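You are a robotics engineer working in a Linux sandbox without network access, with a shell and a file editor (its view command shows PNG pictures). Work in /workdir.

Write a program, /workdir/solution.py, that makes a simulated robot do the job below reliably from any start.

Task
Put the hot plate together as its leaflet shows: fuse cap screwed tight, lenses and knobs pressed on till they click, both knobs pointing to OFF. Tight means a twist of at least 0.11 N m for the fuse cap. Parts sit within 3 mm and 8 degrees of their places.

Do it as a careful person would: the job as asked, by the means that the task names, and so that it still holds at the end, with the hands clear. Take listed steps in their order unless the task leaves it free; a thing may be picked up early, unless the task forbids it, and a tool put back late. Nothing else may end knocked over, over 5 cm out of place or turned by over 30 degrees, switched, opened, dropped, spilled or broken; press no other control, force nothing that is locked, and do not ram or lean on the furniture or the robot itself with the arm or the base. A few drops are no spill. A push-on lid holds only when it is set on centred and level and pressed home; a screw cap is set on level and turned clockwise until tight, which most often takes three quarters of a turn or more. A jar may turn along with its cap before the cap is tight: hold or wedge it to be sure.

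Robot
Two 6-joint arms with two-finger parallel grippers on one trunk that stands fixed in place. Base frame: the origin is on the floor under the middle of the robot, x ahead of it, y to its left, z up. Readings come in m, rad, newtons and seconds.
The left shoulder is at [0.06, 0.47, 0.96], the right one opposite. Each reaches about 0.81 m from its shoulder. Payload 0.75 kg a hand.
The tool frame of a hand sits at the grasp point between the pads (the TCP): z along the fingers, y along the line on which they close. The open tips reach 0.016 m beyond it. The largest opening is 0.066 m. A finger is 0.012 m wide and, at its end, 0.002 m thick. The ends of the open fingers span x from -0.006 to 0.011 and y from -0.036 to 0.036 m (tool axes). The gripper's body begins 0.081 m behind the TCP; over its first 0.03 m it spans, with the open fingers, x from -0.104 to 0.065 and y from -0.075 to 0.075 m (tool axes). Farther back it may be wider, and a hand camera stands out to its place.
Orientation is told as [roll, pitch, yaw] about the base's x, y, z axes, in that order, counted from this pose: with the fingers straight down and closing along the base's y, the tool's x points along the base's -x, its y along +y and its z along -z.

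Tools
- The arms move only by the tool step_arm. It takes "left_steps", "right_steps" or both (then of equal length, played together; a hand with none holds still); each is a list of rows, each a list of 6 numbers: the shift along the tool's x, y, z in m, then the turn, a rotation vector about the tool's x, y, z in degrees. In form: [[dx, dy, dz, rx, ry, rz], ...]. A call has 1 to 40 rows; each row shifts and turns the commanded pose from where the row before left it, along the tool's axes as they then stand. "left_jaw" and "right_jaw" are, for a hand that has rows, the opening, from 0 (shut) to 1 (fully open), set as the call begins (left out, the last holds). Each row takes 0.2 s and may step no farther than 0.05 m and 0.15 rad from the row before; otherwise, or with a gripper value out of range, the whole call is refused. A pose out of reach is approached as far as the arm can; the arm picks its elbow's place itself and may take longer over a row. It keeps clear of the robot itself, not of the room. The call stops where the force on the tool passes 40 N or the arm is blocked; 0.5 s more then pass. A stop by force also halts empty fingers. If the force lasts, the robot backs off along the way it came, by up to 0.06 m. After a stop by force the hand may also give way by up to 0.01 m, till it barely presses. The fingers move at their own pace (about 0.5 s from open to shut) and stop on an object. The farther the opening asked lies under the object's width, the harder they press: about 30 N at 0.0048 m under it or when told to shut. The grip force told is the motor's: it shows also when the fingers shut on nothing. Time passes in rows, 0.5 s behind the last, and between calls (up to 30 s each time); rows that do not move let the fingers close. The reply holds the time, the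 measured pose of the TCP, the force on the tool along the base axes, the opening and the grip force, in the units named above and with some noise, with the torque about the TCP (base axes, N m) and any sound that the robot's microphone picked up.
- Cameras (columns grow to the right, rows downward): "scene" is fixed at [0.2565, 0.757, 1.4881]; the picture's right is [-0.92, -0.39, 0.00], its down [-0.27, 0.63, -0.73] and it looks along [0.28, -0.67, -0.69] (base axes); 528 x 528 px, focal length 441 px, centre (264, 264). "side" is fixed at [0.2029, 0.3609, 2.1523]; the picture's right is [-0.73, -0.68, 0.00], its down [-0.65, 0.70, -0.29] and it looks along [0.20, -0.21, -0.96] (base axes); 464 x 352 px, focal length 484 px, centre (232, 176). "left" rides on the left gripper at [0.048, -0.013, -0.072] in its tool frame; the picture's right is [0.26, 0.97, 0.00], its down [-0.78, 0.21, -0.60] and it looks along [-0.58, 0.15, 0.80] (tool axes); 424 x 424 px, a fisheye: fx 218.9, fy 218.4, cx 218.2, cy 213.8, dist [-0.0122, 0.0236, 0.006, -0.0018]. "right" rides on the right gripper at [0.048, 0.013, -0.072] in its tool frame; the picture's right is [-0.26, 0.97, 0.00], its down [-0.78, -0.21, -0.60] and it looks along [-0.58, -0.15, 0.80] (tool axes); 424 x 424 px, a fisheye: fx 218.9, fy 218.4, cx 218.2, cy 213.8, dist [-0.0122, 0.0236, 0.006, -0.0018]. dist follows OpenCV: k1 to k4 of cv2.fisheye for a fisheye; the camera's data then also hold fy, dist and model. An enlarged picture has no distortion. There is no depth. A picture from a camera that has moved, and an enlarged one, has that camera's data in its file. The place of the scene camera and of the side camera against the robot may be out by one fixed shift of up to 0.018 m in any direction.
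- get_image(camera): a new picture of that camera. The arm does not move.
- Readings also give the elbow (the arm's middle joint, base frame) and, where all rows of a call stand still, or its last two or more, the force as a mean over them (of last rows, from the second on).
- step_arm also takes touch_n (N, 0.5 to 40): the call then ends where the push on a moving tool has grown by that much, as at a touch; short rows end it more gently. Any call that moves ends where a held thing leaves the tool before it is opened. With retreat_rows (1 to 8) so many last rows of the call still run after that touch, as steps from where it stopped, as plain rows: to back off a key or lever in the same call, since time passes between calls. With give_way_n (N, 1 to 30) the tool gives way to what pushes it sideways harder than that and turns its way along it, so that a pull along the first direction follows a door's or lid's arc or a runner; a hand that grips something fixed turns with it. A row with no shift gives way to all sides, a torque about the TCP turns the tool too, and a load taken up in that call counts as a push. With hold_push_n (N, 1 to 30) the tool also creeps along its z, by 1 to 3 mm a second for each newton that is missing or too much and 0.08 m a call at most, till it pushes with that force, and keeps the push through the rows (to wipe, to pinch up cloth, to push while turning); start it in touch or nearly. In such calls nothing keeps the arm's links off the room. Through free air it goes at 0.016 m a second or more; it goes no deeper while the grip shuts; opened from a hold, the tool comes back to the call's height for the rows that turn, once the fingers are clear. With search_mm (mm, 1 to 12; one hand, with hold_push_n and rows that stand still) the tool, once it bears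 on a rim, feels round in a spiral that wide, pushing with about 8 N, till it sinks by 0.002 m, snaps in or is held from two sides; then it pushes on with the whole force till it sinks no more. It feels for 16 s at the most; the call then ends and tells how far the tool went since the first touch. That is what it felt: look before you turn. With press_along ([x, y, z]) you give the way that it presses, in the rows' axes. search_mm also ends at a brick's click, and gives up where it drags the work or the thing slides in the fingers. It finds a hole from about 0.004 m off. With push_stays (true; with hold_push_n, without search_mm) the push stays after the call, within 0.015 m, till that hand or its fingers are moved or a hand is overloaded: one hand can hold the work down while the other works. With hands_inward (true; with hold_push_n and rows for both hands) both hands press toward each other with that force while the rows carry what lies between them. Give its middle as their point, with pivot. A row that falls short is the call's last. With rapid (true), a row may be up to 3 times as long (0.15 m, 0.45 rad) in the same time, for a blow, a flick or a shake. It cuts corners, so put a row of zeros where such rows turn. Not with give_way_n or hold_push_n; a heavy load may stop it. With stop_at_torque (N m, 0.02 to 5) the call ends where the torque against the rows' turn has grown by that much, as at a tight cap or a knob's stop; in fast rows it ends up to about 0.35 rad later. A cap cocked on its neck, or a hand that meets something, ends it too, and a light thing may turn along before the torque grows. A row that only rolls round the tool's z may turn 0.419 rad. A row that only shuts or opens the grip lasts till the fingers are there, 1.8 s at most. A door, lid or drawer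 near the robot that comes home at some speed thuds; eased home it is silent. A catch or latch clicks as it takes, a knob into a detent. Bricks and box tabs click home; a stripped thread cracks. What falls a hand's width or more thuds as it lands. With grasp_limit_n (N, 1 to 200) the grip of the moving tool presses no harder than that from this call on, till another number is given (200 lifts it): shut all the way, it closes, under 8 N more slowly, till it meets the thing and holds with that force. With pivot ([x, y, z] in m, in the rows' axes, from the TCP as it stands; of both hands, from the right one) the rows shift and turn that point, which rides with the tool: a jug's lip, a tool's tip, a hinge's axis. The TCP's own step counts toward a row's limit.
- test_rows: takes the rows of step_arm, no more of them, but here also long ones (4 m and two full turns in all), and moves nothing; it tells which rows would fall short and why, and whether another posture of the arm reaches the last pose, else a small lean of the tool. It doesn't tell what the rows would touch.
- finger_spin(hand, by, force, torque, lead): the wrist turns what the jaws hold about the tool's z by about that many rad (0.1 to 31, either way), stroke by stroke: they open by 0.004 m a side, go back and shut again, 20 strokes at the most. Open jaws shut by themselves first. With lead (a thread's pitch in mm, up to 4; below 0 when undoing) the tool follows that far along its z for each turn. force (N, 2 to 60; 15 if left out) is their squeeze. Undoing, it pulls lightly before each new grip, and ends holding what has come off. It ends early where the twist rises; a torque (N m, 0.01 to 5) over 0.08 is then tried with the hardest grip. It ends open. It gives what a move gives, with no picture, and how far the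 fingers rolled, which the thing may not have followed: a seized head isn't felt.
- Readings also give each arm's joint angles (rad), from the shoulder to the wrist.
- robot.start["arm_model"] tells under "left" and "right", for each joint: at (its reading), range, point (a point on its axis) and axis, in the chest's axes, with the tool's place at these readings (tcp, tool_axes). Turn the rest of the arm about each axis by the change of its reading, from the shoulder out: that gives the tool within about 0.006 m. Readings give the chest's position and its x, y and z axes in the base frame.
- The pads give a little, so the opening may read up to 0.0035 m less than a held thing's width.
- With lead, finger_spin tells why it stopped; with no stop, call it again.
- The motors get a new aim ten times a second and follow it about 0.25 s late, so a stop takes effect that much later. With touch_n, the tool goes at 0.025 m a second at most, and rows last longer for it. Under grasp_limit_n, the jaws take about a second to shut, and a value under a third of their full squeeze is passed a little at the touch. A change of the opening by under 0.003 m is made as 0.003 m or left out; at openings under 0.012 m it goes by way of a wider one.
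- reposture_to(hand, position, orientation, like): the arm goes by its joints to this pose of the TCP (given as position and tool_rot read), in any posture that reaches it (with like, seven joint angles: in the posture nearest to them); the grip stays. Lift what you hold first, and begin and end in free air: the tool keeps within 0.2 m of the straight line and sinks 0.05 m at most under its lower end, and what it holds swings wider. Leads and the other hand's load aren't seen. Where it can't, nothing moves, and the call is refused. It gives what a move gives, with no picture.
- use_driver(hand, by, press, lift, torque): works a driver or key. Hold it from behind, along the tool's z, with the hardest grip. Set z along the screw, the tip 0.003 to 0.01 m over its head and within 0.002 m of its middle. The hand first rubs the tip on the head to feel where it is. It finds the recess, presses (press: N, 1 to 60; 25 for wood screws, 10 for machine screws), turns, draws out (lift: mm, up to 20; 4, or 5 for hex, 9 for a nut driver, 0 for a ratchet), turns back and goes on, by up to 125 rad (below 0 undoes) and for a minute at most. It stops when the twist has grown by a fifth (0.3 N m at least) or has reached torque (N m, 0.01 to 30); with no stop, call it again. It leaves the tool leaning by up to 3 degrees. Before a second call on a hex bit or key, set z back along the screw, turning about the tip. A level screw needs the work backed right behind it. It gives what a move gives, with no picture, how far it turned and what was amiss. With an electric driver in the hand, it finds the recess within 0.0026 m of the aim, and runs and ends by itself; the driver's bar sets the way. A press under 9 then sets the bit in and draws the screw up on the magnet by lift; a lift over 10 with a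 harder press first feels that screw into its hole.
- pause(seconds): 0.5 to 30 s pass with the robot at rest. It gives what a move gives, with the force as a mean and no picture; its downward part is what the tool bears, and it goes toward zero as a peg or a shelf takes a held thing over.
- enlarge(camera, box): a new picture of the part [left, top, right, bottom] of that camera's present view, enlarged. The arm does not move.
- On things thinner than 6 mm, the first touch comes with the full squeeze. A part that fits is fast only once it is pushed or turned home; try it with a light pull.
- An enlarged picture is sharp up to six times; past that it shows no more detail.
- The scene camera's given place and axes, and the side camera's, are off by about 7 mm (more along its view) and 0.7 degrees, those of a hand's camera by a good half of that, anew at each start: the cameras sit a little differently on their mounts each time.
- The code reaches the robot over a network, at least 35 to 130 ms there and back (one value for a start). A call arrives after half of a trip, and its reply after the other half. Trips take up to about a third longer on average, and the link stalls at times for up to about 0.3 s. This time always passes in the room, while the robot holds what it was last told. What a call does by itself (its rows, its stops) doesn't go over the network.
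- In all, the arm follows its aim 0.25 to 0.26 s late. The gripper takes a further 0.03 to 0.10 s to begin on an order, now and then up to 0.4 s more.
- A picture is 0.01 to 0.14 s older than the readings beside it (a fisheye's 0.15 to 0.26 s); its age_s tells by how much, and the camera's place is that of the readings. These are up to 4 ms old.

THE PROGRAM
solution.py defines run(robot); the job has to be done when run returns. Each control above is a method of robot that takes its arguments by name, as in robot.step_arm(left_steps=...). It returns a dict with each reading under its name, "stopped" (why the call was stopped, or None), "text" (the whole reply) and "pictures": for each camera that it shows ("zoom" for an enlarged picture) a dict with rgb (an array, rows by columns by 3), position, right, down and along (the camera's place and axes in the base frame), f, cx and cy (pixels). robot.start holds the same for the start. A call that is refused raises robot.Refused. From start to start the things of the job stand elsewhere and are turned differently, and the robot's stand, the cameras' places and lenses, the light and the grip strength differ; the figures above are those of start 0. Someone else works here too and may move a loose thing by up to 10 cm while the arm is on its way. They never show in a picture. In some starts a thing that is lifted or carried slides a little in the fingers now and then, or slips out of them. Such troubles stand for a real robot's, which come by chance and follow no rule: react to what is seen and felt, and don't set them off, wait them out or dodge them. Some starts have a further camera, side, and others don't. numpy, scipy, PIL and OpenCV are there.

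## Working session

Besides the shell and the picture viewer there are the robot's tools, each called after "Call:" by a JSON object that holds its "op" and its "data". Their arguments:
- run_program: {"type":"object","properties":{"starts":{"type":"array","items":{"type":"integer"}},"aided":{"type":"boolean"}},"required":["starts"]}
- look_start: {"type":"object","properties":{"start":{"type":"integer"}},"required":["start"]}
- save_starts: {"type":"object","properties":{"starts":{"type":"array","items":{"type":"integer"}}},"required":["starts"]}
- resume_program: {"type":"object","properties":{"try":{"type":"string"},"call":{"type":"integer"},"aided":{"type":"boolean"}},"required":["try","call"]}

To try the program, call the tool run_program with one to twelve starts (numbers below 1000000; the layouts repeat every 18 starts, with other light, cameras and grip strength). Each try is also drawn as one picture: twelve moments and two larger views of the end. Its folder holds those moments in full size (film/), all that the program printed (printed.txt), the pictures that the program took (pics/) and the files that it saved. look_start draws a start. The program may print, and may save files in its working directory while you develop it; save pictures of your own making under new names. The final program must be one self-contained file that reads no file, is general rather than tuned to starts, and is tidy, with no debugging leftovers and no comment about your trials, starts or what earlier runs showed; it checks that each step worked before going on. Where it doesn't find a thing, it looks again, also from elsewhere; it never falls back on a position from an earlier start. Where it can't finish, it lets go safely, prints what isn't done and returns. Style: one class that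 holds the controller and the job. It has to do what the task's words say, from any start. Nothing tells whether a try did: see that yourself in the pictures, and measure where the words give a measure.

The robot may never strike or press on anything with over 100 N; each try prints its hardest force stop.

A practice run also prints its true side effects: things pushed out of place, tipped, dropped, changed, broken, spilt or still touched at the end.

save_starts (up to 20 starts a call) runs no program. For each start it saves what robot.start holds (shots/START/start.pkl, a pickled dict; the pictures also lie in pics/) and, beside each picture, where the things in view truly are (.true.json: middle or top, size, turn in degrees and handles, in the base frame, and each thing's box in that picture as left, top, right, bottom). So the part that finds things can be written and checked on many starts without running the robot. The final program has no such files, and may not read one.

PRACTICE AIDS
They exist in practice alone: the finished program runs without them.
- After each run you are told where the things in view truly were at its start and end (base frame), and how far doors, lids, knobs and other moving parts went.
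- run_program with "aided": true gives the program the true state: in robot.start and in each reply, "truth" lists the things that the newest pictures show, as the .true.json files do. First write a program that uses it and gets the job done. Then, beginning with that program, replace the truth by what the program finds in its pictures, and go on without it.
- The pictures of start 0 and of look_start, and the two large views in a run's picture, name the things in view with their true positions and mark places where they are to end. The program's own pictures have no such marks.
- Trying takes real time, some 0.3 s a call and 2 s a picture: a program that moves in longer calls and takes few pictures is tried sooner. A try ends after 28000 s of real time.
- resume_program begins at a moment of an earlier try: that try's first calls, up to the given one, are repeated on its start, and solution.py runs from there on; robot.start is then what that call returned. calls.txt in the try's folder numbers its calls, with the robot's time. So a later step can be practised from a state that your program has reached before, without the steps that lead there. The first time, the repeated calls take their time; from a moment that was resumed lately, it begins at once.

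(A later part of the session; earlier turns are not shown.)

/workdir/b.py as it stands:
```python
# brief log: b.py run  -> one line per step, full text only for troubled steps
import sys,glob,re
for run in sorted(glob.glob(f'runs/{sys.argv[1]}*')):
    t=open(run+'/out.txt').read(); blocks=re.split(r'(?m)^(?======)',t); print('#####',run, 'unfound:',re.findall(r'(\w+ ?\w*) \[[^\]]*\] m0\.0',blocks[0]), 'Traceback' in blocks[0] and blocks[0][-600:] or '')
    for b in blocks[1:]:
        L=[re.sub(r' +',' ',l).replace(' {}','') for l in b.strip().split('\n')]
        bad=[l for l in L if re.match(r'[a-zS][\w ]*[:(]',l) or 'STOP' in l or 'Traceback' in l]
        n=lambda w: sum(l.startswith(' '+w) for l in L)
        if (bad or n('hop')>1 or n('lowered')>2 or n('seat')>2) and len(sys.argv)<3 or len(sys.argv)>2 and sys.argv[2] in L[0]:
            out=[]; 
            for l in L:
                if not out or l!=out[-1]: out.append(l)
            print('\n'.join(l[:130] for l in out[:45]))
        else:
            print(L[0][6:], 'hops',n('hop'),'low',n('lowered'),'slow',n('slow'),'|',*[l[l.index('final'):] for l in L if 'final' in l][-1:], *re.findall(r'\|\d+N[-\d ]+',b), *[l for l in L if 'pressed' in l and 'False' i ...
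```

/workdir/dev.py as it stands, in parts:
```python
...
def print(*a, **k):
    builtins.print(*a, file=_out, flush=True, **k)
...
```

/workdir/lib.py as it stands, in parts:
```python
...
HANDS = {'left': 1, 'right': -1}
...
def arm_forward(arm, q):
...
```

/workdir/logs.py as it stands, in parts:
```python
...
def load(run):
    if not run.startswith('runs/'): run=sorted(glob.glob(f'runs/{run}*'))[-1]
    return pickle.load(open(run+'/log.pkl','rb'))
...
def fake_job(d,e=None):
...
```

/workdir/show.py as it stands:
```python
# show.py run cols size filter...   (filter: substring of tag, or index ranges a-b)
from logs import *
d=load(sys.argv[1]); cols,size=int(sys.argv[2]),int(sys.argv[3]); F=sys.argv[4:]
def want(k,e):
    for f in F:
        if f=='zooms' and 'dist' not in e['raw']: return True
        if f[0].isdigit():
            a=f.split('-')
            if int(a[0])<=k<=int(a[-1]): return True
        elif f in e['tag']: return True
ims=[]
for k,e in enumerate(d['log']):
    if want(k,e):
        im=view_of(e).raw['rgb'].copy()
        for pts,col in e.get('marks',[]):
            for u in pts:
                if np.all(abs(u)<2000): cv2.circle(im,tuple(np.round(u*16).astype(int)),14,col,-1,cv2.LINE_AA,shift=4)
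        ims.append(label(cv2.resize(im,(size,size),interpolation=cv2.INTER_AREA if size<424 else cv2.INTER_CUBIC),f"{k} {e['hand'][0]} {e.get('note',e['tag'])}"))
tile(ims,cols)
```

Call:
{"op": "run_program", "data": {"starts": [53,50,56,57,65], "aided": true}}

```text
start 53: the program ran to its end; ended at 939 s after 503 calls; force stops 0; side effects: none; picture: runs/025_start53/film.png
truly, at the start (base frame, m): large chrome bowl middle [0.38, 0.27, 0.768], turned -90.0 degrees; large heating element middle [0.558, 0.27, 0.77], turned -90.0 degrees; small chrome bowl middle [0.38, -0.36, 0.768], turned -90.0 degrees; small heating element middle [0.55, -0.375, 0.77], turned 117.0 degrees; cartridge fuse middle [0.327, -0.025, 0.776], turned -90.0 degrees; control knob middle [0.329, 0.15, 0.763], turned -65.0 degrees; control knob middle [0.311, -0.245, 0.763], turned 127.0 degrees; red lamp lens middle [0.286, -0.014, 0.748], turned 0.0 degrees; red lamp lens middle [0.3, 0.019, 0.76], turned 167.0 degrees; green lamp lens middle [0.297, -0.05, 0.76], turned 57.0 degrees; fuse cap middle [0.302, -0.189, 0.764], turned 76.0 degrees; hot plate middle [0.512, -0.045, 0.788], turned -90.0 degrees; hot plate parts board middle [0.475, -0.045, 0.755], turned -90.0 degrees
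truly, at the end (base frame, m): large chrome bowl middle [0.523, 0.051, 0.806], turned -60.0 degrees; large heating element middle [0.539, 0.051, 0.814], turned -89.0 degrees; small chrome bowl middle [0.524, -0.149, 0.806], turned -80.0 degrees; small heating element middle [0.541, -0.148, 0.814], turned -90.0 degrees; control knob middle [0.329, 0.15, 0.763], turned -65.0 degrees; control knob middle [0.311, -0.245, 0.763], turned 127.0 degrees; red lamp lens middle [0.286, -0.014, 0.748], turned 0.0 degrees; red lamp lens middle [0.41, 0.114, 0.82], turned -173.0 degrees; green lamp lens middle [0.411, -0.082, 0.82], turned 38.0 degrees; fuse cap middle [0.41, -0.024, 0.825], turned 81.0 degrees; folded teal t-shirt middle [0.485, 0.485, 0.771], turned -89.0 degrees; folded teal t-shirt middle [0.495, 0.489, 0.75], turned -91.0 degrees; bamboo tray middle [0.45, -0.62, 0.755], turned -90.0 degrees; scouring salt tub middle [0.655, -0.5, 0.773], turned -90.0 degrees; palm brush middle [0.655, -0.57, 0.771], turned -90.0 degrees

start 50: the program ran to its end; ended at 973 s after 673 calls; force stops 0; side effects: none; picture: runs/025_start50/film.png
truly, at the start (base frame, m): large chrome bowl middle [0.43, 0.32, 0.768], turned -90.0 degrees; large heating element middle [0.608, 0.32, 0.77], turned -90.0 degrees; small chrome bowl middle [0.425, -0.33, 0.768], turned -179.0 degrees; small heating element middle [0.62, -0.295, 0.77], turned -177.0 degrees; cartridge fuse middle [0.377, 0.025, 0.776], turned -90.0 degrees; control knob middle [0.391, 0.2, 0.763], turned -11.0 degrees; control knob middle [0.363, -0.214, 0.763], turned 4.0 degrees; red lamp lens middle [0.389, -0.006, 0.76], turned -151.0 degrees; red lamp lens middle [0.324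, -0.117, 0.748], turned -28.0 degrees; green lamp lens middle [0.328, -0.325, 0.748], turned 162.0 degrees; fuse cap middle [0.396, -0.151, 0.764], turned -105.0 degrees; hot plate middle [0.562, 0.005, 0.788], turned -90.0 degrees; hot plate parts board middle [0.525, 0.005, 0.755], turned -90.0 degrees
truly, at the end (base frame, m): large chrome bowl middle [0.572, 0.102, 0.806], turned -51.0 degrees; large heating element middle [0.589, 0.103, 0.814], turned -91.0 degrees; small chrome bowl middle [0.573, -0.099, 0.806], turned -109.0 degrees; small heating element middle [0.59, -0.099, 0.814], turned -89.0 degrees; control knob middle [0.461, 0.101, 0.823], turned -87.0 degrees; control knob middle [0.461, -0.099, 0.823], turned -91.0 degrees; red lamp lens middle [0.461, 0.165, 0.82], turned -166.0 degrees; red lamp lens middle [0.461, -0.163, 0.82], turned 19.0 degrees; green lamp lens middle [0.461, -0.031, 0.82], turned -159.0 degrees; fuse cap middle [0.461, 0.027, 0.825], turned -75.0 degrees; folded teal t-shirt middle [0.535, 0.535, 0.771], turned -89.0 degrees; bamboo tray middle [0.5, -0.57, 0.755], turned -90.0 degrees; folded teal t-shirt middle [0.545, 0.539, 0.75], turned -91.0 degrees; scouring salt tub middle [0.705, -0.45, 0.773], turned -90.0 degrees

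start 56: the program ran to its end; ended at 1062 s after 737 calls; force stops 0; side effects: none; picture: runs/025_start56/film.png
truly, at the start (base frame, m): large chrome bowl middle [0.48, 0.27, 0.768], turned -90.0 degrees; large heating element middle [0.658, 0.27, 0.77], turned -90.0 degrees; small chrome bowl middle [0.48, -0.36, 0.768], turned -90.0 degrees; small heating element middle [0.658, -0.36, 0.77], turned -90.0 degrees; cartridge fuse middle [0.427, -0.025, 0.776], turned -90.0 degrees; control knob middle [0.429, 0.15, 0.763], turned -65.0 degrees; control knob middle [0.602, -0.452, 0.763], turned 18.0 degrees; red lamp lens middle [0.417, 0.019, 0.76], turned 162.0 degrees; red lamp lens middle [0.438, -0.142, 0.76], turned 179.0 degrees; green lamp lens middle [0.385, -0.029, 0.748], turned -139.0 degrees; fuse cap middle [0.42, 0.099, 0.764], turned 4.0 degrees; hot plate middle [0.612, -0.045, 0.788], turned -90.0 degrees; hot plate parts board middle [0.575, -0.045, 0.755], turned -90.0 degrees
truly, at the end (base frame, m): large chrome bowl middle [0.622, 0.052, 0.806], turned -169.0 degrees; large heating element middle [0.637, 0.05, 0.814], turned -89.0 degrees; small chrome bowl middle [0.622, -0.149, 0.806], turned -120.0 degrees; small heating element middle [0.639, -0.149, 0.814], turned -90.0 degrees; control knob middle [0.509, 0.05, 0.823], turned -89.0 degrees; control knob middle [0.549, -0.411, 0.763], turned 26.0 degrees; red lamp lens middle [0.508, 0.114, 0.82], turned 174.0 degrees; red lamp lens middle [0.511, -0.214, 0.82], turned 65.0 degrees; green lamp lens middle [0.51, -0.082, 0.82], turned -97.0 degrees; fuse cap middle [0.509, -0.024, 0.824], turned -138.0 degrees; folded teal t-shirt middle [0.585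, 0.485, 0.771], turned -89.0 degrees; bamboo tray middle [0.55, -0.62, 0.755], turned -90.0 degrees; folded teal t-shirt middle [0.595, 0.489, 0.75], turned -91.0 degrees

start 57: the program ran to its end; ended at 824 s after 635 calls; force stops 0; side effects: none; picture: runs/025_start57/film.png
truly, at the start (base frame, m): large chrome bowl middle [0.43, 0.32, 0.768], turned -90.0 degrees; large heating element middle [0.608, 0.32, 0.77], turned -90.0 degrees; small chrome bowl middle [0.414, -0.337, 0.768], turned -9.0 degrees; small heating element middle [0.629, -0.333, 0.77], turned -10.0 degrees; cartridge fuse middle [0.377, 0.025, 0.776], turned -90.0 degrees; control knob middle [0.352, 0.207, 0.763], turned 69.0 degrees; control knob middle [0.352, -0.191, 0.763], turned -105.0 degrees; red lamp lens middle [0.352, 0.057, 0.76], turned -109.0 degrees; red lamp lens middle [0.328, 0.0, 0.748], turned -12.0 degrees; green lamp lens middle [0.457, -0.229, 0.76], turned 88.0 degrees; fuse cap middle [0.376, -0.087, 0.764], turned 69.0 degrees; hot plate middle [0.562, 0.005, 0.788], turned -90.0 degrees; hot plate parts board middle [0.525, 0.005, 0.755], turned -90.0 degrees
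truly, at the end (base frame, m): large chrome bowl middle [0.572, 0.102, 0.806], turned -151.0 degrees; large heating element middle [0.589, 0.102, 0.814], turned -90.0 degrees; small chrome bowl middle [0.572, -0.098, 0.806], turned -49.0 degrees; small heating element middle [0.589, -0.099, 0.814], turned -90.0 degrees; control knob middle [0.461, 0.102, 0.823], turned -86.0 degrees; control knob middle [0.46, -0.098, 0.823], turned -94.0 degrees; red lamp lens middle [0.461, 0.166, 0.82], turned -99.0 degrees; red lamp lens middle [0.459, -0.162, 0.82], turned 7.0 degrees; green lamp lens middle [0.46, -0.03, 0.82], turned 67.0 degrees; fuse cap middle [0.46, 0.028, 0.825], turned 44.0 degrees; folded teal t-shirt middle [0.535, 0.535, 0.771], turned -89.0 degrees; bamboo tray middle [0.5, -0.57, 0.755], turned -90.0 degrees; folded teal t-shirt middle [0.545, 0.539, 0.75], turned -91.0 degrees; scouring salt tub middle [0.705, -0.45, 0.773], turned -90.0 degrees

start 65: the program ran to its end; ended at 1020 s after 652 calls; force stops 0; side effects: none; picture: runs/025_start65/film.png
truly, at the start (base frame, m): large chrome bowl middle [0.38, 0.32, 0.768], turned -90.0 degrees; large heating element middle [0.558, 0.32, 0.77], turned -90.0 degrees; small chrome bowl middle [0.358, -0.327, 0.768], turned -126.0 degrees; small heating element middle [0.595, -0.324, 0.769], turned -174.0 degrees; cartridge fuse middle [0.327, 0.025, 0.776], turned -90.0 degrees; control knob middle [0.307, 0.136, 0.763], turned 93.0 degrees; control knob middle [0.286, -0.194, 0.759], turned -109.0 degrees; red lamp lens middle [0.298, 0.022, 0.76], turned 146.0 degrees; red lamp lens middle [0.352, -0.006, 0.76], turned 132.0 degrees; green lamp lens middle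 [0.34, -0.049, 0.76], turned 123.0 degrees; fuse cap middle [0.298, -0.061, 0.764], turned 112.0 degrees; hot plate middle [0.512, 0.005, 0.788], turned -90.0 degrees; hot plate parts board middle [0.475, 0.005, 0.755], turned -90.0 degrees; scouring salt tub middle [0.655, -0.45, 0.773], turned -90.0 degrees
truly, at the end (base frame, m): large chrome bowl middle [0.524, 0.101, 0.806], turned -130.0 degrees; large heating element middle [0.539, 0.101, 0.814], turned -90.0 degrees; small chrome bowl middle [0.524, -0.098, 0.806], turned -87.0 degrees; small heating element middle [0.539, -0.099, 0.814], turned -90.0 degrees; control knob middle [0.411, 0.101, 0.823], turned -87.0 degrees; control knob middle [0.411, -0.099, 0.823], turned -91.0 degrees; red lamp lens middle [0.411, 0.165, 0.82], turned -116.0 degrees; red lamp lens middle [0.411, -0.163, 0.82], turned 0.0 degrees; green lamp lens middle [0.411, -0.031, 0.82], turned 11.0 degrees; fuse cap middle [0.411, 0.027, 0.824], turned -18.0 degrees; folded teal t-shirt middle [0.485, 0.535, 0.771], turned -89.0 degrees; bamboo tray middle [0.45, -0.57, 0.755], turned -90.0 degrees; folded teal t-shirt middle [0.495, 0.539, 0.75], turned -91.0 degrees; scouring salt tub middle [0.655, -0.45, 0.773], turned -90.0 degrees; palm brush middle [0.655, -0.52, 0.771], turned -90.0 degrees; pan wax tin middle [0.655, -0.595, 0.758], turned -90.0 degrees
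```

```bash
cd /workdir; python3 b.py 025_start53 | tail -42 | head -36;  python3 b.py 025_start56
```

```text
red lens: the arm was stopped on its way
 hop right cost 6.3 final tilt 60 > 30
 STOP call 343 None ['right hand out of reach, approached as far as the arm can']
red lens: the arm was stopped on its way
 hop right cost 7.1 final tilt 60 > 30
 STOP call 345 None ['right hand out of reach, approached as far as the arm can']
red lens: the arm was stopped on its way
 hop right cost 7.3 final tilt 60 > 30
 STOP call 347 None ['right hand out of reach, approached as far as the arm can']
red lens: the arm was stopped on its way
 hop right cost 8.1 final tilt 60 > 30
 STOP call 349 None ['right hand out of reach, approached as far as the arm can']
red lens: the arm was stopped on its way
 hop right cost 8.3 final tilt 60 > 30
 STOP call 351 None ['right hand out of reach, approached as far as the arm can']
red lens: the arm was stopped on its way
 hop left cost 8.7 [-180. -20. -60.] tilt 60 > 30
 STOP call 354 None ['left hand out of reach, approached as far as the arm can']
red lens: the arm was stopped on its way
 hop right cost 9.1 final tilt 60 > 30
 STOP call 357 None ['right hand out of reach, approached as far as the arm can']
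red lens: the arm was stopped on its way
 hop right cost 9.3 final tilt 60 > 30
 STOP call 359 None ['right hand out of reach, approached as far as the arm can']
red lens: the arm was stopped on its way
 hop left cost 9.4 [-180. 60. -60.] tilt 60 > 30
 STOP call 362 None ['left hand out of reach, approached as far as the arm can']
red lens: the arm was stopped on its way
 hop left cost 9.7 [-180. -20. -60.] tilt 60 > 30
 STOP call 364 None ['left hand out of reach, approached as far as the arm can']
red lens: the arm was stopped on its way
 hop right cost 10.1 final tilt 60 > 30
 STOP call 367 None ['right hand out of reach, approached as far as the arm can']
red lens: the arm was stopped on its way
 hop right cost 10.3 final tilt 60 > 30
 STOP call 369 None ['right hand out of reach, approached as far as the arm can']
##### runs/025_start56 unfound: [] 
large bowl t 233 call 17 hops 1 low 1 slow 1 | final tilt 30 > 30 
small bowl t 274 call 49 hops 1 low 1 slow 1 | final tilt 15 > 15 
large element t 315 call 83 hops 1 low 2 slow 2 | final tilt 35 > 35 
small element t 371 call 132 hops 1 low 2 slow 0 | final tilt 25 > 25 
fuse t 410 call 163 hops 1 low 1 slow 0 | final tilt 20 > 20 
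===== fuse cap t 442 call 190
 hop right cost 2.6 final tilt 25 > 25
 best #79 fuse cap True s0.72 m2.25 [-192. 144. -59.] tilt 0 1.6 -0.5 1.2
fuse cap: something is in the way of the fingers
 hop left cost 3.0 final tilt 30 > 30
 best #82 fuse cap True s0.74 m2.38 [-191. 144. -60.] tilt 0 0.4 0.2 -0.4
 taken #83 s0.71 26.0 26.0
 grip #85 s0.76 0.0 -0.3 1.0 0.2 -0.0 0.1
 grip #87 s0.79 0.0 -0.1 0.3 -0.1 -0.1 0.0
 slow settle 6 call 220
 lowered 1.7 -2.3 0.3 F 9.6
 seat #89 s0.66 -0.3 -0.0 0.7 -0.2 -1.8 -39.6 []
 |0N 3 0 6 |22N 3 -3 3 |22N -4 -2 7 |22N -4 -1 4 |22N -3 -5 2 |22N 3 -6 -2 |22N -1 -4 -0 |22N 0 -2 1 |22N 5 -2 4 |22N -4 -7 -3 |22
 TRUE fuse cap [-99.8 22. 12. ] foot 0.0 top 25.0 yaw -48.0 tilt 0
red lens t 688 call 343 hops 1 low 1 slow 0 | final tilt 5 > 5 
green lens t 733 call 378 hops 1 low 1 slow 0 | final tilt 10 > 10 
===== red lens t 777 call 410
 hop right cost 0.0 final tilt 0 > 0
 best #124 red lens True s1.00 m2.45 [-173. -95. -60.] tilt 0 4.0 -4.2 0.6
red lens: it lies otherwise than was thought
 hop right cost 0.4 final tilt 5 > 5
 best #126 red lens True s0.91 m2.32 [-172. -96. -60.] tilt 0 1.1 -0.5 -0.3
 taken #127 s0.94 15.0 25.9
 grip #129 s0.77 1.5 0.8 1.2 0.2 0.2 -0.1
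 grip #131 s0.77 0.0 -0.1 0.5 -0.2 -0.0 -0.0
 lowered 1.3 -0.3 1.8 F 9.8
 pressed True n 4 drift [-0.1 -0.6 -1.5] F 18.6 ['snap']
 seat #133 s0.92 0.6 -0.1 0.6 -0.3 -0.1 -120.0 ['snap']
 TRUE red lens [-100.8 160. 8. ] foot 0.0 top 16.0 yaw 264.0 tilt 0
 TRUE red lens [ -97.8 -168. 8. ] foot 0.0 top 16.0 yaw 155.0 tilt 0
knob t 820 call 439 hops 1 low 1 slow 0 | final tilt 15 > 15 
===== knob t 865 call 472
 hop right cost 0.4 final tilt 0 > 0
 best #144 knob False s0.33 m0.58 [ -12. -422. -53.] tilt 77 0.2 -14.4 7.4
knob: it is not where it was
 search knob
 unanchored #145 (43, 69)
 unanchored #217 (55, 92)
Stopped (the knob was not found). Not done: knob
```

```bash
cd /workdir; grep -h "|0N" runs/025_start*/out.txt | cut -c1-330; for s in 50 57 65; do python3 b.py 025_start$s | sed 's/|0N.*//' | grep -v "hops 1 low 1 slow 0" | cut -c1-110; done
```

```text
 |0N 1 |22N -5 -7 -3 -0 |22N -0 -8 -0 3 |22N -0 -10 7 4 |22N -1 -9 -3 6 |22N -1 -5 -2 4    slow settle 6 call 267
 |0N -3    slow settle 6 call 218
 |0N 3 0 6 |22N 3 -3 3 |22N -4 -2 7 |22N -4 -1 4 |22N -3 -5 2 |22N 3 -6 -2 |22N -1 -4 -0 |22N 0 -2 1 |22N 5 -2 4 |22N -4 -7 -3 |22N 25 |22N 30  seat #104 s0.68 -0.2 0.0 -3.8 0.1 -0.2 0.0 []
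 |0N -2    slow settle 6 call 234
 |0N 1 |22N -1 7 5 6 |22N 1 6 7 4 |22N -1 4 2 4 |22N 5 2 2 0 |22N -0 -1 1 4    slow settle 6 call 285
##### runs/025_start50 unfound: [] 
large element t 289 call 79 hops 1 low 1 slow 1 | final tilt 20 > 20 
===== red lens t 675 call 348
 hop right cost 16.1 [-184. -253. -52.] tilt 60 > 30
 STOP call 349 None ['right hand out of reach, approached as far as the arm can']
red lens: the arm was stopped on its way
 hop right cost 17.0 [-184. -253. -52.] tilt 60 > 30
 STOP call 351 None ['right hand out of reach, approached as far as the arm can']
red lens: the arm was stopped on its way
 hop right cost 17.6 [-184. -253. -52.] tilt 60 > 30
 STOP call 353 None ['right hand out of reach, approached as far as the arm can']
red lens: the arm was stopped on its way
 hop right cost 18.5 [-176. -267. -52.] tilt 60 > 30
 best #110 red lens True s0.92 m2.64 [-237. -120. -56.] tilt 180 -0.2 1.0 -0.1
 STOP call 357 None ['right hand out of reach, approached as far as the arm can']
red lens: something is in the way of the fingers
 hop right cost 18.7 [-184. -253. -52.] tilt 60 > 30
 STOP call 359 None ['right hand out of reach, approached as far as the arm can']
red lens: the arm was stopped on its way
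 hop left cost 19.1 [-180. 312. -52.] tilt 55 > 35
 STOP call 362 None ['left hand out of reach, approached as far as the arm can']
red lens: the arm was stopped on its way
 hop left cost 19.1 [-173. 244. -52.] tilt 50 > 40
 unanchored #112 (38, 71)
 best #113 red lens True s0.95 m2.65 [-237. -122. -56.] tilt 180 -0.1 -2.0 0.2
 taken #114 s0.93 14.4 32.8
 grip #116 s0.92 -0.4 -0.3 0.2 1.6 -3.2 -0.1
 grip #118 s0.92 -0.4 -0.1 -1.0 -1.8 3.2 0.2
 grip #120 s0.93 0.0 -0.0 -0.1 -0.1 0.1 -0.1
 lowered 0.1 -1.6 0.7 F 6.0
 hop left cost 8.8 [-180. -20. -60.] tilt 35 > 55
 best #122 red lens True s0.80 m2.21 [-188. 233. -52.] tilt 90 -0.8 -1.8 -0.8
 slow settle 6 call 397
 taken #123 s0.81 14.6 33.1
 unanchored #124 (6, 58)
 grip #125 s0.70 -0.6 0.1 -0.3 1.3 -1.0 -0.5
 unanchored #126 (5, 56)
 grip #127 s0.73 -0.1 -0.0 0.1 -0.0 -0.2 0.0
 lowered 0.2 -1.2 0.8 F 2.3
 hop right cost 0.1 final tilt 5 > 5
 best #129 red lens True s0.98 m2.41 [-181. -19. -60.] tilt 0 0.5 1.0 1.3
 taken #130 s0.95 14.8 32.8
 grip #132 s0.87 1.1 -0.6 -0.4 -0.1 0.1 -0.1
 grip #134 s0.87 -0.5 0.6 -0.0 -0.2 -0.1 -0.0
 lowered 0.7 0.5 0.5 F 11.2
 pressed True n 0 drift [0. 0. 0.] F 11.2 ['snap']
 seat #136 s0.97 -0.2 -0.0 0.6 -0.2 0.1 -39.9 ['snap']
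##### runs/025_start57 unfound: [] 
===== small element t 279 call 115
 hop right cost 2.1 final tilt 20 > 20
 best #50 small element True s0.80 m1.54 [ 65. -355. -60.] tilt 0 0.2 -0.2 0.2
 taken #51 s0.82 24.8 32.0
 grip #52 s0.86 -1.2 0.0 0.1 0.0 2.7 -1.8
 grip #53 s0.82 -0.0 0.0 0.0 0.1 0.1 -0.0
 lowered 1.3 1.5 0.8 F 3.6
 grip #54 s0.79 -0.1 0.1 0.1 0.1 0.1 -0.9
 lowered 0.9 2.0 1.5 F 1.8
 grip #55 s0.77 -1.6 -0.3 0.0 -0.6 2.9 -0.8
 lowered 0.0 0.7 -0.1 F 2.6
 grip #56 s0.74 0.3 0.1 0.0 0.3 -0.7 -0.7
 worked in 9 0.0 0.6 2.0 -0.3 1.9 0.1
 seat #57 s0.71 -0.5 -0.1 0.6 -0.2 0.0 0.4 []
 TRUE small element [ 29.2 -104. 2. ] foot -14.0 top 18.0 yaw 0.0 tilt 0
===== fuse cap t 373 call 188
 hop right cost 1.7 final tilt 20 > 20
 best #68 fuse cap True s0.67 m2.09 [-185. -92. -60.] tilt 0 -1.9 5.2 -0.5
fuse cap: it lies otherwise than was thought
 hop left cost 1.5 final tilt 20 > 20
 best #70 fuse cap True s0.70 m2.30 [-185. -92. -60.] tilt 0 -0.0 0.5 0.1
 taken #71 s0.73 25.6 32.0
 grip #73 s0.84 0.3 0.3 -0.0 -0.1 -0.1 0.1
 grip #75 s0.81 -0.6 -0.2 -0.2 0.0 -0.0 -0.0
 lowered 0.6 -0.2 3.3 F 10.7
 seat #77 s0.63 -0.4 0.7 0.5 0.0 -0.1 10.2 []
 
 |22N -0 -5 3 11 |29N -1 -4 -5 2 |29N 1 -3 3 4 slow settle 6 call 268
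 |29N 1 -6 -2 9 |29N 3 -10 0 7 |29N -1 -6 8 12 |37N 1 -0 -3 6 slow settle 7 call 315
 |37N 43 |37N 41 seat #90 s0.76 -0.3 0.4 -3.1 -0.4 -2.8 0.0 []
 TRUE fuse cap [-99.8 23. 13. ] foot 0.0 top 25.0 yaw 134.0 tilt 0
red lens t 686 call 392 hops 1 low 1 slow 1 | final tilt 5 > 5 
##### runs/025_start65 unfound: ['small bowl'] 
large bowl t 225 call 17 hops 1 low 1 slow 1 | final tilt 0 > 0 
===== fuse cap t 558 call 199
 hop left cost 0.3 final tilt 10 > 10
 best #83 fuse cap True s0.72 m2.35 [-213. -65. -60.] tilt 0 -3.0 6.3 -0.0
fuse cap: it lies otherwise than was thought
 hop left cost 0.4 final tilt 5 > 5
 unanchored #84 (43, 74)
 best #85 fuse cap True s0.80 m2.47 [-215. -66. -59.] tilt 0 -1.1 -0.6 0.4
 taken #86 s0.77 25.2 26.7
 grip #88 s0.85 1.0 0.3 -0.5 0.1 0.0 -0.2
 grip #90 s0.89 0.5 0.1 0.2 -0.0 0.0 -0.0
 lowered 0.8 0.5 0.6 F 10.8
 seat #92 s0.66 0.8 0.4 0.3 -0.0 -0.1 -40.3 []
 
 |22N -1 -1 -0 3 |22N 1 -2 29 |22N 29 seat #104 s0.70 -0.4 0.3 -3.0 -0.4 -2.5 0.0 []
 TRUE fuse cap [-99.8 22. 12. ] foot 0.0 top 25.0 yaw 72.0 tilt 0
===== red lens t 742 call 307
 hop left cost 0.1 final tilt 0 > 0
 best #106 red lens True s0.92 m2.42 [-213. 17. -60.] tilt 0 -2.5 4.6 -0.0
red lens: it lies otherwise than was thought
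 hop left cost 0.2 final tilt 0 > 0
 best #108 red lens True s1.00 m2.44 [-213. 17. -60.] tilt 0 0.8 -0.1 -0.3
 taken #109 s0.95 15.0 26.9
 grip #111 s0.90 1.0 -0.1 0.2 0.1 -0.0 0.1
 grip #113 s0.87 0.4 -0.2 -0.0 0.1 -0.1 -0.0
 lowered 1.4 -0.1 1.1 F 9.2
 pressed True n 7 drift [-0. 0.7 -1.5] F 21.2 ['snap']
 seat #115 s0.94 0.9 0.3 0.3 0.1 0.0 99.5 ['snap']
 TRUE red lens [-99.8 160. 8. ] foot 0.0 top 16.0 yaw -26.0 tilt 0
===== green lens t 794 call 344
 hop right cost 0.2 final tilt 5 > 5
 best #117 green lens True s0.97 m2.38 [-171. -54. -60.] tilt 0 -3.4 5.2 -0.2
green lens: it lies otherwise than was thought
 hop right cost 0.7 final tilt 0 > 0
 best #119 green lens True s0.92 m2.32 [-171. -54. -60.] tilt 0 0.1 0.3 0.0
 taken #120 s0.89 14.6 26.9
 grip #122 s0.87 0.9 1.0 1.1 0.0 -0.2 0.1
 grip #124 s0.87 -0.2 -0.1 -0.1 -0.2 -0.0 -0.0
 lowered 0.6 0.6 1.8 F 7.6
 pressed True n 3 drift [-0.4 -0.4 -1.4] F 15.6 ['snap']
 seat #126 s0.92 -0.1 0.1 0.4 -0.3 -0.1 -109.9 ['snap']
 TRUE green lens [-99.8 -36. 8. ] foot 0.0 top 16.0 yaw 101.0 tilt 0
===== red lens t 844 call 373
 hop right cost 0.4 final tilt 10 > 10
 unanchored #127 (29, 54)
 best #128 red lens True s1.00 m2.42 [-159. -11. -60.] tilt 0 -3.9 4.6 -0.4
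red lens: it lies otherwise than was thought
 hop right cost 1.0 final tilt 10 > 10
 best #130 red lens True s0.95 m2.45 [-159. -11. -60.] tilt 0 0.6 -0.1 0.0
 taken #131 s0.92 14.6 27.1
 grip #133 s0.84 -0.5 -0.0 0.1 -0.1 0.0 0.0
 grip #135 s0.97 0.1 0.0 0.2 -0.0 0.0 0.0
 lowered 0.8 0.3 2.0 F 9.1
 pressed True n 6 drift [-0.3 -0.2 -1.7] F 19.6 ['snap']
 seat #137 s0.88 -0.1 -0.0 1.0 -0.2 0.0 -129.9 ['snap']
 TRUE red lens [-99.8 160. 8. ] foot 0.0 top 16.0 yaw -26.0 tilt 0
 TRUE red lens [ -99.8 -168. 8. ] foot 0.0 top 16.0 yaw 90.0 tilt 0
===== knob t 900 call 410
 hop left cost 0.6 final tilt 1 > 0
 best #139 knob True s0.72 m2.89 [-198. 131. -60.] tilt 0 1.0 1.6 -1.0
knob: it lies otherwise than was thought
 hop left cost 0.7 final tilt 5 > 5
 best #141 knob True s0.72 m2.94 [-200. 130. -60.] tilt 0 -2.1 -0.8 -0.2
 slow settle 6 call 422
 taken #142 s0.74 26.9 27.2
 grip #144 s0.71 -0.2 -0.0 0.4 -1.5 0.7 -3.4
 grip #146 s0.70 0.0 0.1 0.0 0.5 0.0 1.3
 lowered 0.6 -0.3 1.7 F 9.3
 pressed True n 6 drift [-0.2 0.3 -1.3] F 24.0 ['snap']
 seat #148 s0.74 0.0 0.0 0.1 0.3 0.0 2.2 ['snap']
 TRUE knob [-99.8 96. 11. ] foot 0.0 top 22.0 yaw 3.0 tilt 0
knob t 965 call 445 hops 1 low 1 slow 1 | final tilt 24 > 10 The hot plate is put together.
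```

```bash
cd /workdir; python3 show.py 025_start56 6 270 143-160
```

```text
(no output)
```

View /workdir/tmp/a.png

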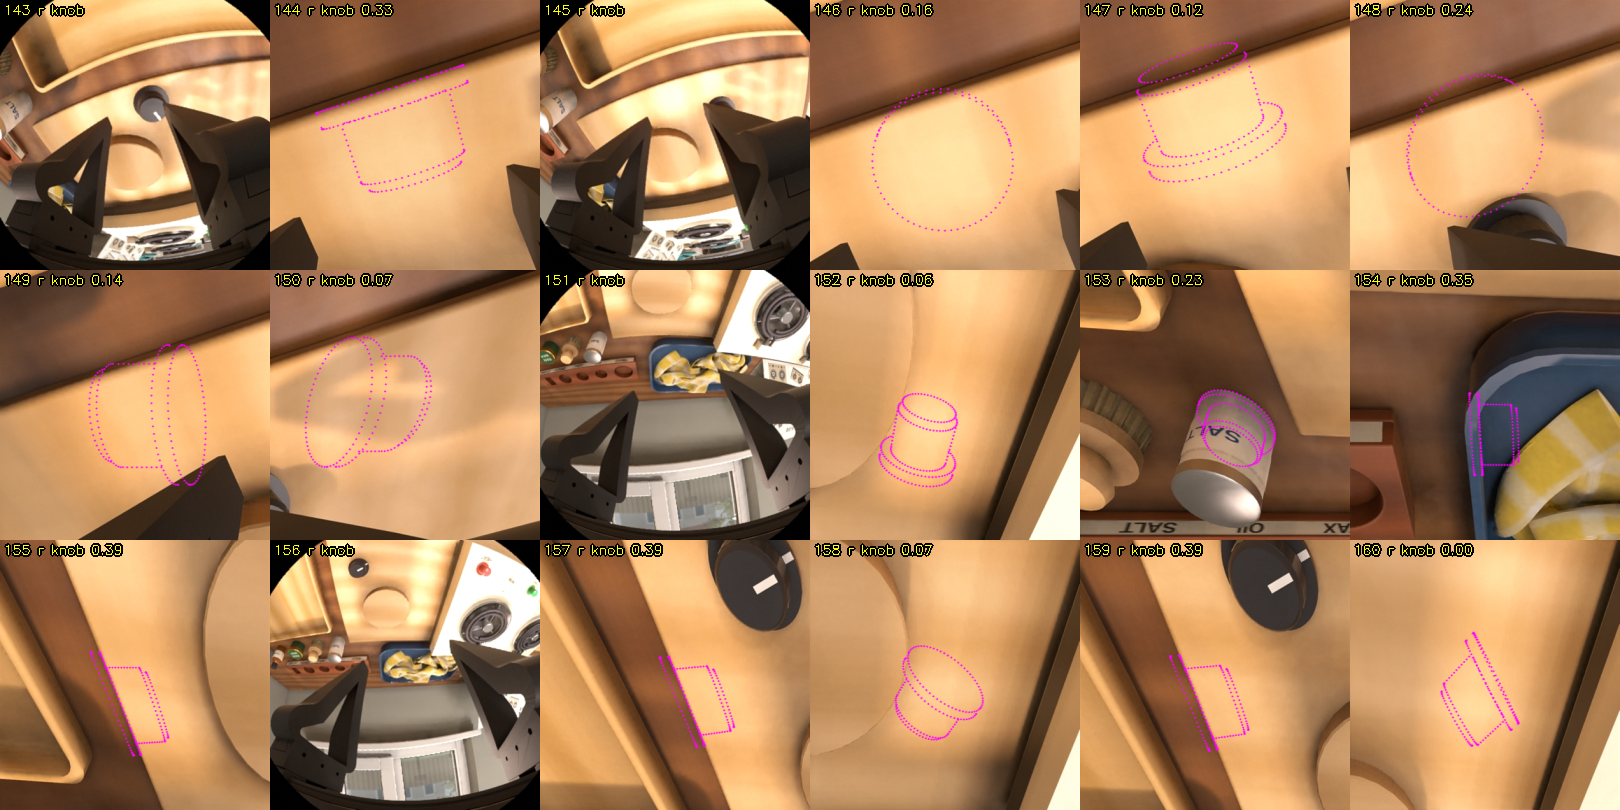

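```bash
cd /workdir; cat > t28.py <<'E'
from logs import *
for run,ks in (('025_start53',[342,344,353,361]),('025_start50',[348,350,356,361,364])):
    d=load(run); j=fake_job(d); C=d['calls']
    for k in ks:
        r=C[k]['reply']; h=[x for x in HANDS if any(x in key and 'reach' in key for key in r)] or ['left']; h=h[0]; arm=j.arms[h]; aim,q=C[k][h]
        T=arm_forward(arm,q); Ta=arm_forward(arm,aim)
        print(run,k,h,[(key,r[key]) for key in r if 'reach' in key]); print('   q',q.round(2),'aim',aim.round(2),'tcp',T[:3,3].round(3),'wrist',(T[:3,3]-.2*T[:3,2]).round(3),'aimwrist',(Ta[:3,3]-.2*Ta[:3,2]).round(3),'elbow',r[h+'_elbow'])
print(arm.limits, arm.crank, arm.shoulder)
print(C[348]['reply']['text'][:600])
E
python3 t28.py
```

```text
025_start53 342 right [('right hand out of reach, approached as far as the arm can', "row 32 (row 32: the arm would meet the robot's body; short by 0.024 m and 0.0 rad)")]
   q [ 1.5   0.62  1.65 -1.29  1.17 -1.03] aim [ 1.5   0.8   1.62 -1.36  1.11 -0.86] tcp [ 0.269 -0.003  0.886] wrist [ 0.091 -0.018  0.975] aimwrist [ 0.092 -0.017  0.899] elbow [0.0753, -0.2469, 1.168]
025_start53 344 right [('right hand out of reach, approached as far as the arm can', "row 32 (row 32: the arm would meet the robot's body; short by 0.014 m and 0.0 rad)")]
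   q [ 1.49  0.7   1.64 -1.32  1.14  2.17] aim [ 1.49  0.79  1.62 -1.36  1.11  2.26] tcp [ 0.274 -0.004  0.854] wrist [ 0.096 -0.018  0.944] aimwrist [ 0.097 -0.016  0.905] elbow [0.079, -0.2331, 1.1521]
025_start53 353 left [('left hand out of reach, approached as far as the arm can', "row 30 (row 30: the arm would meet the robot's body; short by 0.006 m and 0.0 rad)")]
   q [ 1.49  0.72  1.45 -1.1   1.23 -1.11] aim [ 1.49  0.91  1.43 -1.17  1.16 -0.92] tcp [ 0.267 -0.013  0.871] wrist [ 0.098 -0.019  0.978] aimwrist [ 0.098 -0.018  0.891] elbow [0.079, 0.2279, 1.1469]
025_start53 361 left [('left hand out of reach, approached as far as the arm can', "row 30 (row 30: the arm would meet the robot's body; short by 0.005 m and 0.0 rad)")]
   q [ 1.47  0.78  1.44 -1.14  1.21  2.08] aim [ 1.48  0.89  1.43 -1.17  1.16  2.2 ] tcp [ 0.276 -0.012  0.843] wrist [ 0.107 -0.019  0.948] aimwrist [ 0.104 -0.018  0.9  ] elbow [0.0839, 0.2181, 1.131]
025_start50 348 right [('right hand out of reach, approached as far as the arm can', "row 21 (row 21: the arm would meet the robot's body; short by 0.013 m and 0.0 rad)")]
   q [ 1.34  0.74  1.43 -0.88  1.58 -0.76] aim [ 1.34  0.9   1.41 -0.88  1.49 -0.66] tcp [ 0.307 -0.095  0.868] wrist [0.174 0.011 0.972] aimwrist [0.173 0.011 0.898] elbow [0.117, -0.23, 1.1411]
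025_start50 350 right [('right hand out of reach, approached as far as the arm can', "row 9 (row 9: the arm would meet the robot's body; short by 0.026 m and 0.0 rad)")]
   q [ 1.39  0.42  2.03 -1.34  1.04 -0.75] aim [ 1.39  0.65  1.99 -1.44  1.01 -0.53] tcp [ 0.297 -0.105  0.877] wrist [ 0.125 -0.109  0.979] aimwrist [ 0.126 -0.103  0.899] elbow [0.0909, -0.2971, 1.21]
025_start50 356 right [('right hand out of reach, approached as far as the arm can', "row 1 (row 1: the arm would meet the robot's body; short by 0.003 m and 0.0 rad)")]
   q [ 1.33  0.95  1.39 -0.88  1.47  2.49] aim [ 1.33  1.01  1.37 -0.89  1.45  2.52] tcp [ 0.31  -0.099  0.771] wrist [0.179 0.009 0.876] aimwrist [0.175 0.009 0.853] elbow [0.127, -0.1991, 1.085]
025_start50 361 left [('left hand out of reach, approached as far as the arm can', "row 28 (row 28: the arm would meet the robot's body; short by 0.007 m and 0.0 rad)")]
   q [ 1.39  0.82  1.24 -1.17  0.84 -1.46] aim [ 1.39  0.98  1.21 -1.29  0.79 -1.27] tcp [ 0.305 -0.11   0.864] wrist [ 0.154 -0.046  0.978] aimwrist [ 0.154 -0.048  0.902] elbow [0.1071, 0.214, 1.12]
025_start50 364 left []
   q [ 1.36  1.02  1.13 -1.14  0.76  1.73] aim [ 1.36  1.02  1.13 -1.14  0.76  1.73] tcp [ 0.314 -0.117  0.775] wrist [ 0.173 -0.056  0.903] aimwrist [ 0.171 -0.056  0.901] elbow [0.1201, 0.1899, 1.066]
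[[-3.054  3.054]
 [-1.815  1.222]
 [ 0.035  3.107]
 [-3.054  3.054]
 [-1.833  2.199]
 [-3.054  3.054]] 0.19606454815694113 [0.06 0.47 0.96]
clock: 685.2
left_position: [0.3294, 0.4741, 1.0271]
left_tool_rot: [-0.011, -0.024, -0.001]
left_contact_force: [2.0, -0.9, -0.4]
left_torque: [-0.01, -0.03, 0.03]
left_grip_width: 0.0296
left_finger_force: 0.0
left_joint angles: [-0.023, -0.304, 0.0, 1.998, 0.01, 1.422, -0.026]
left_elbow: [0.027, 0.469, 1.264]
right_position: [0.3075, -0.0953, 0.8678]
right_tool_rot: [-0.133, 1.017, 2.314]
right_contact_force: [-0.5, -0.8, 3.3]
right_torque: [-0.2, 0.03, -0.15]
right_grip_width: 0.0298
right_finger_force: 0.0
right_joint angles: [1.339, 0.742, 0.0, 1.429, -0.883, 1.578, -0.763]
right_elbow:
```

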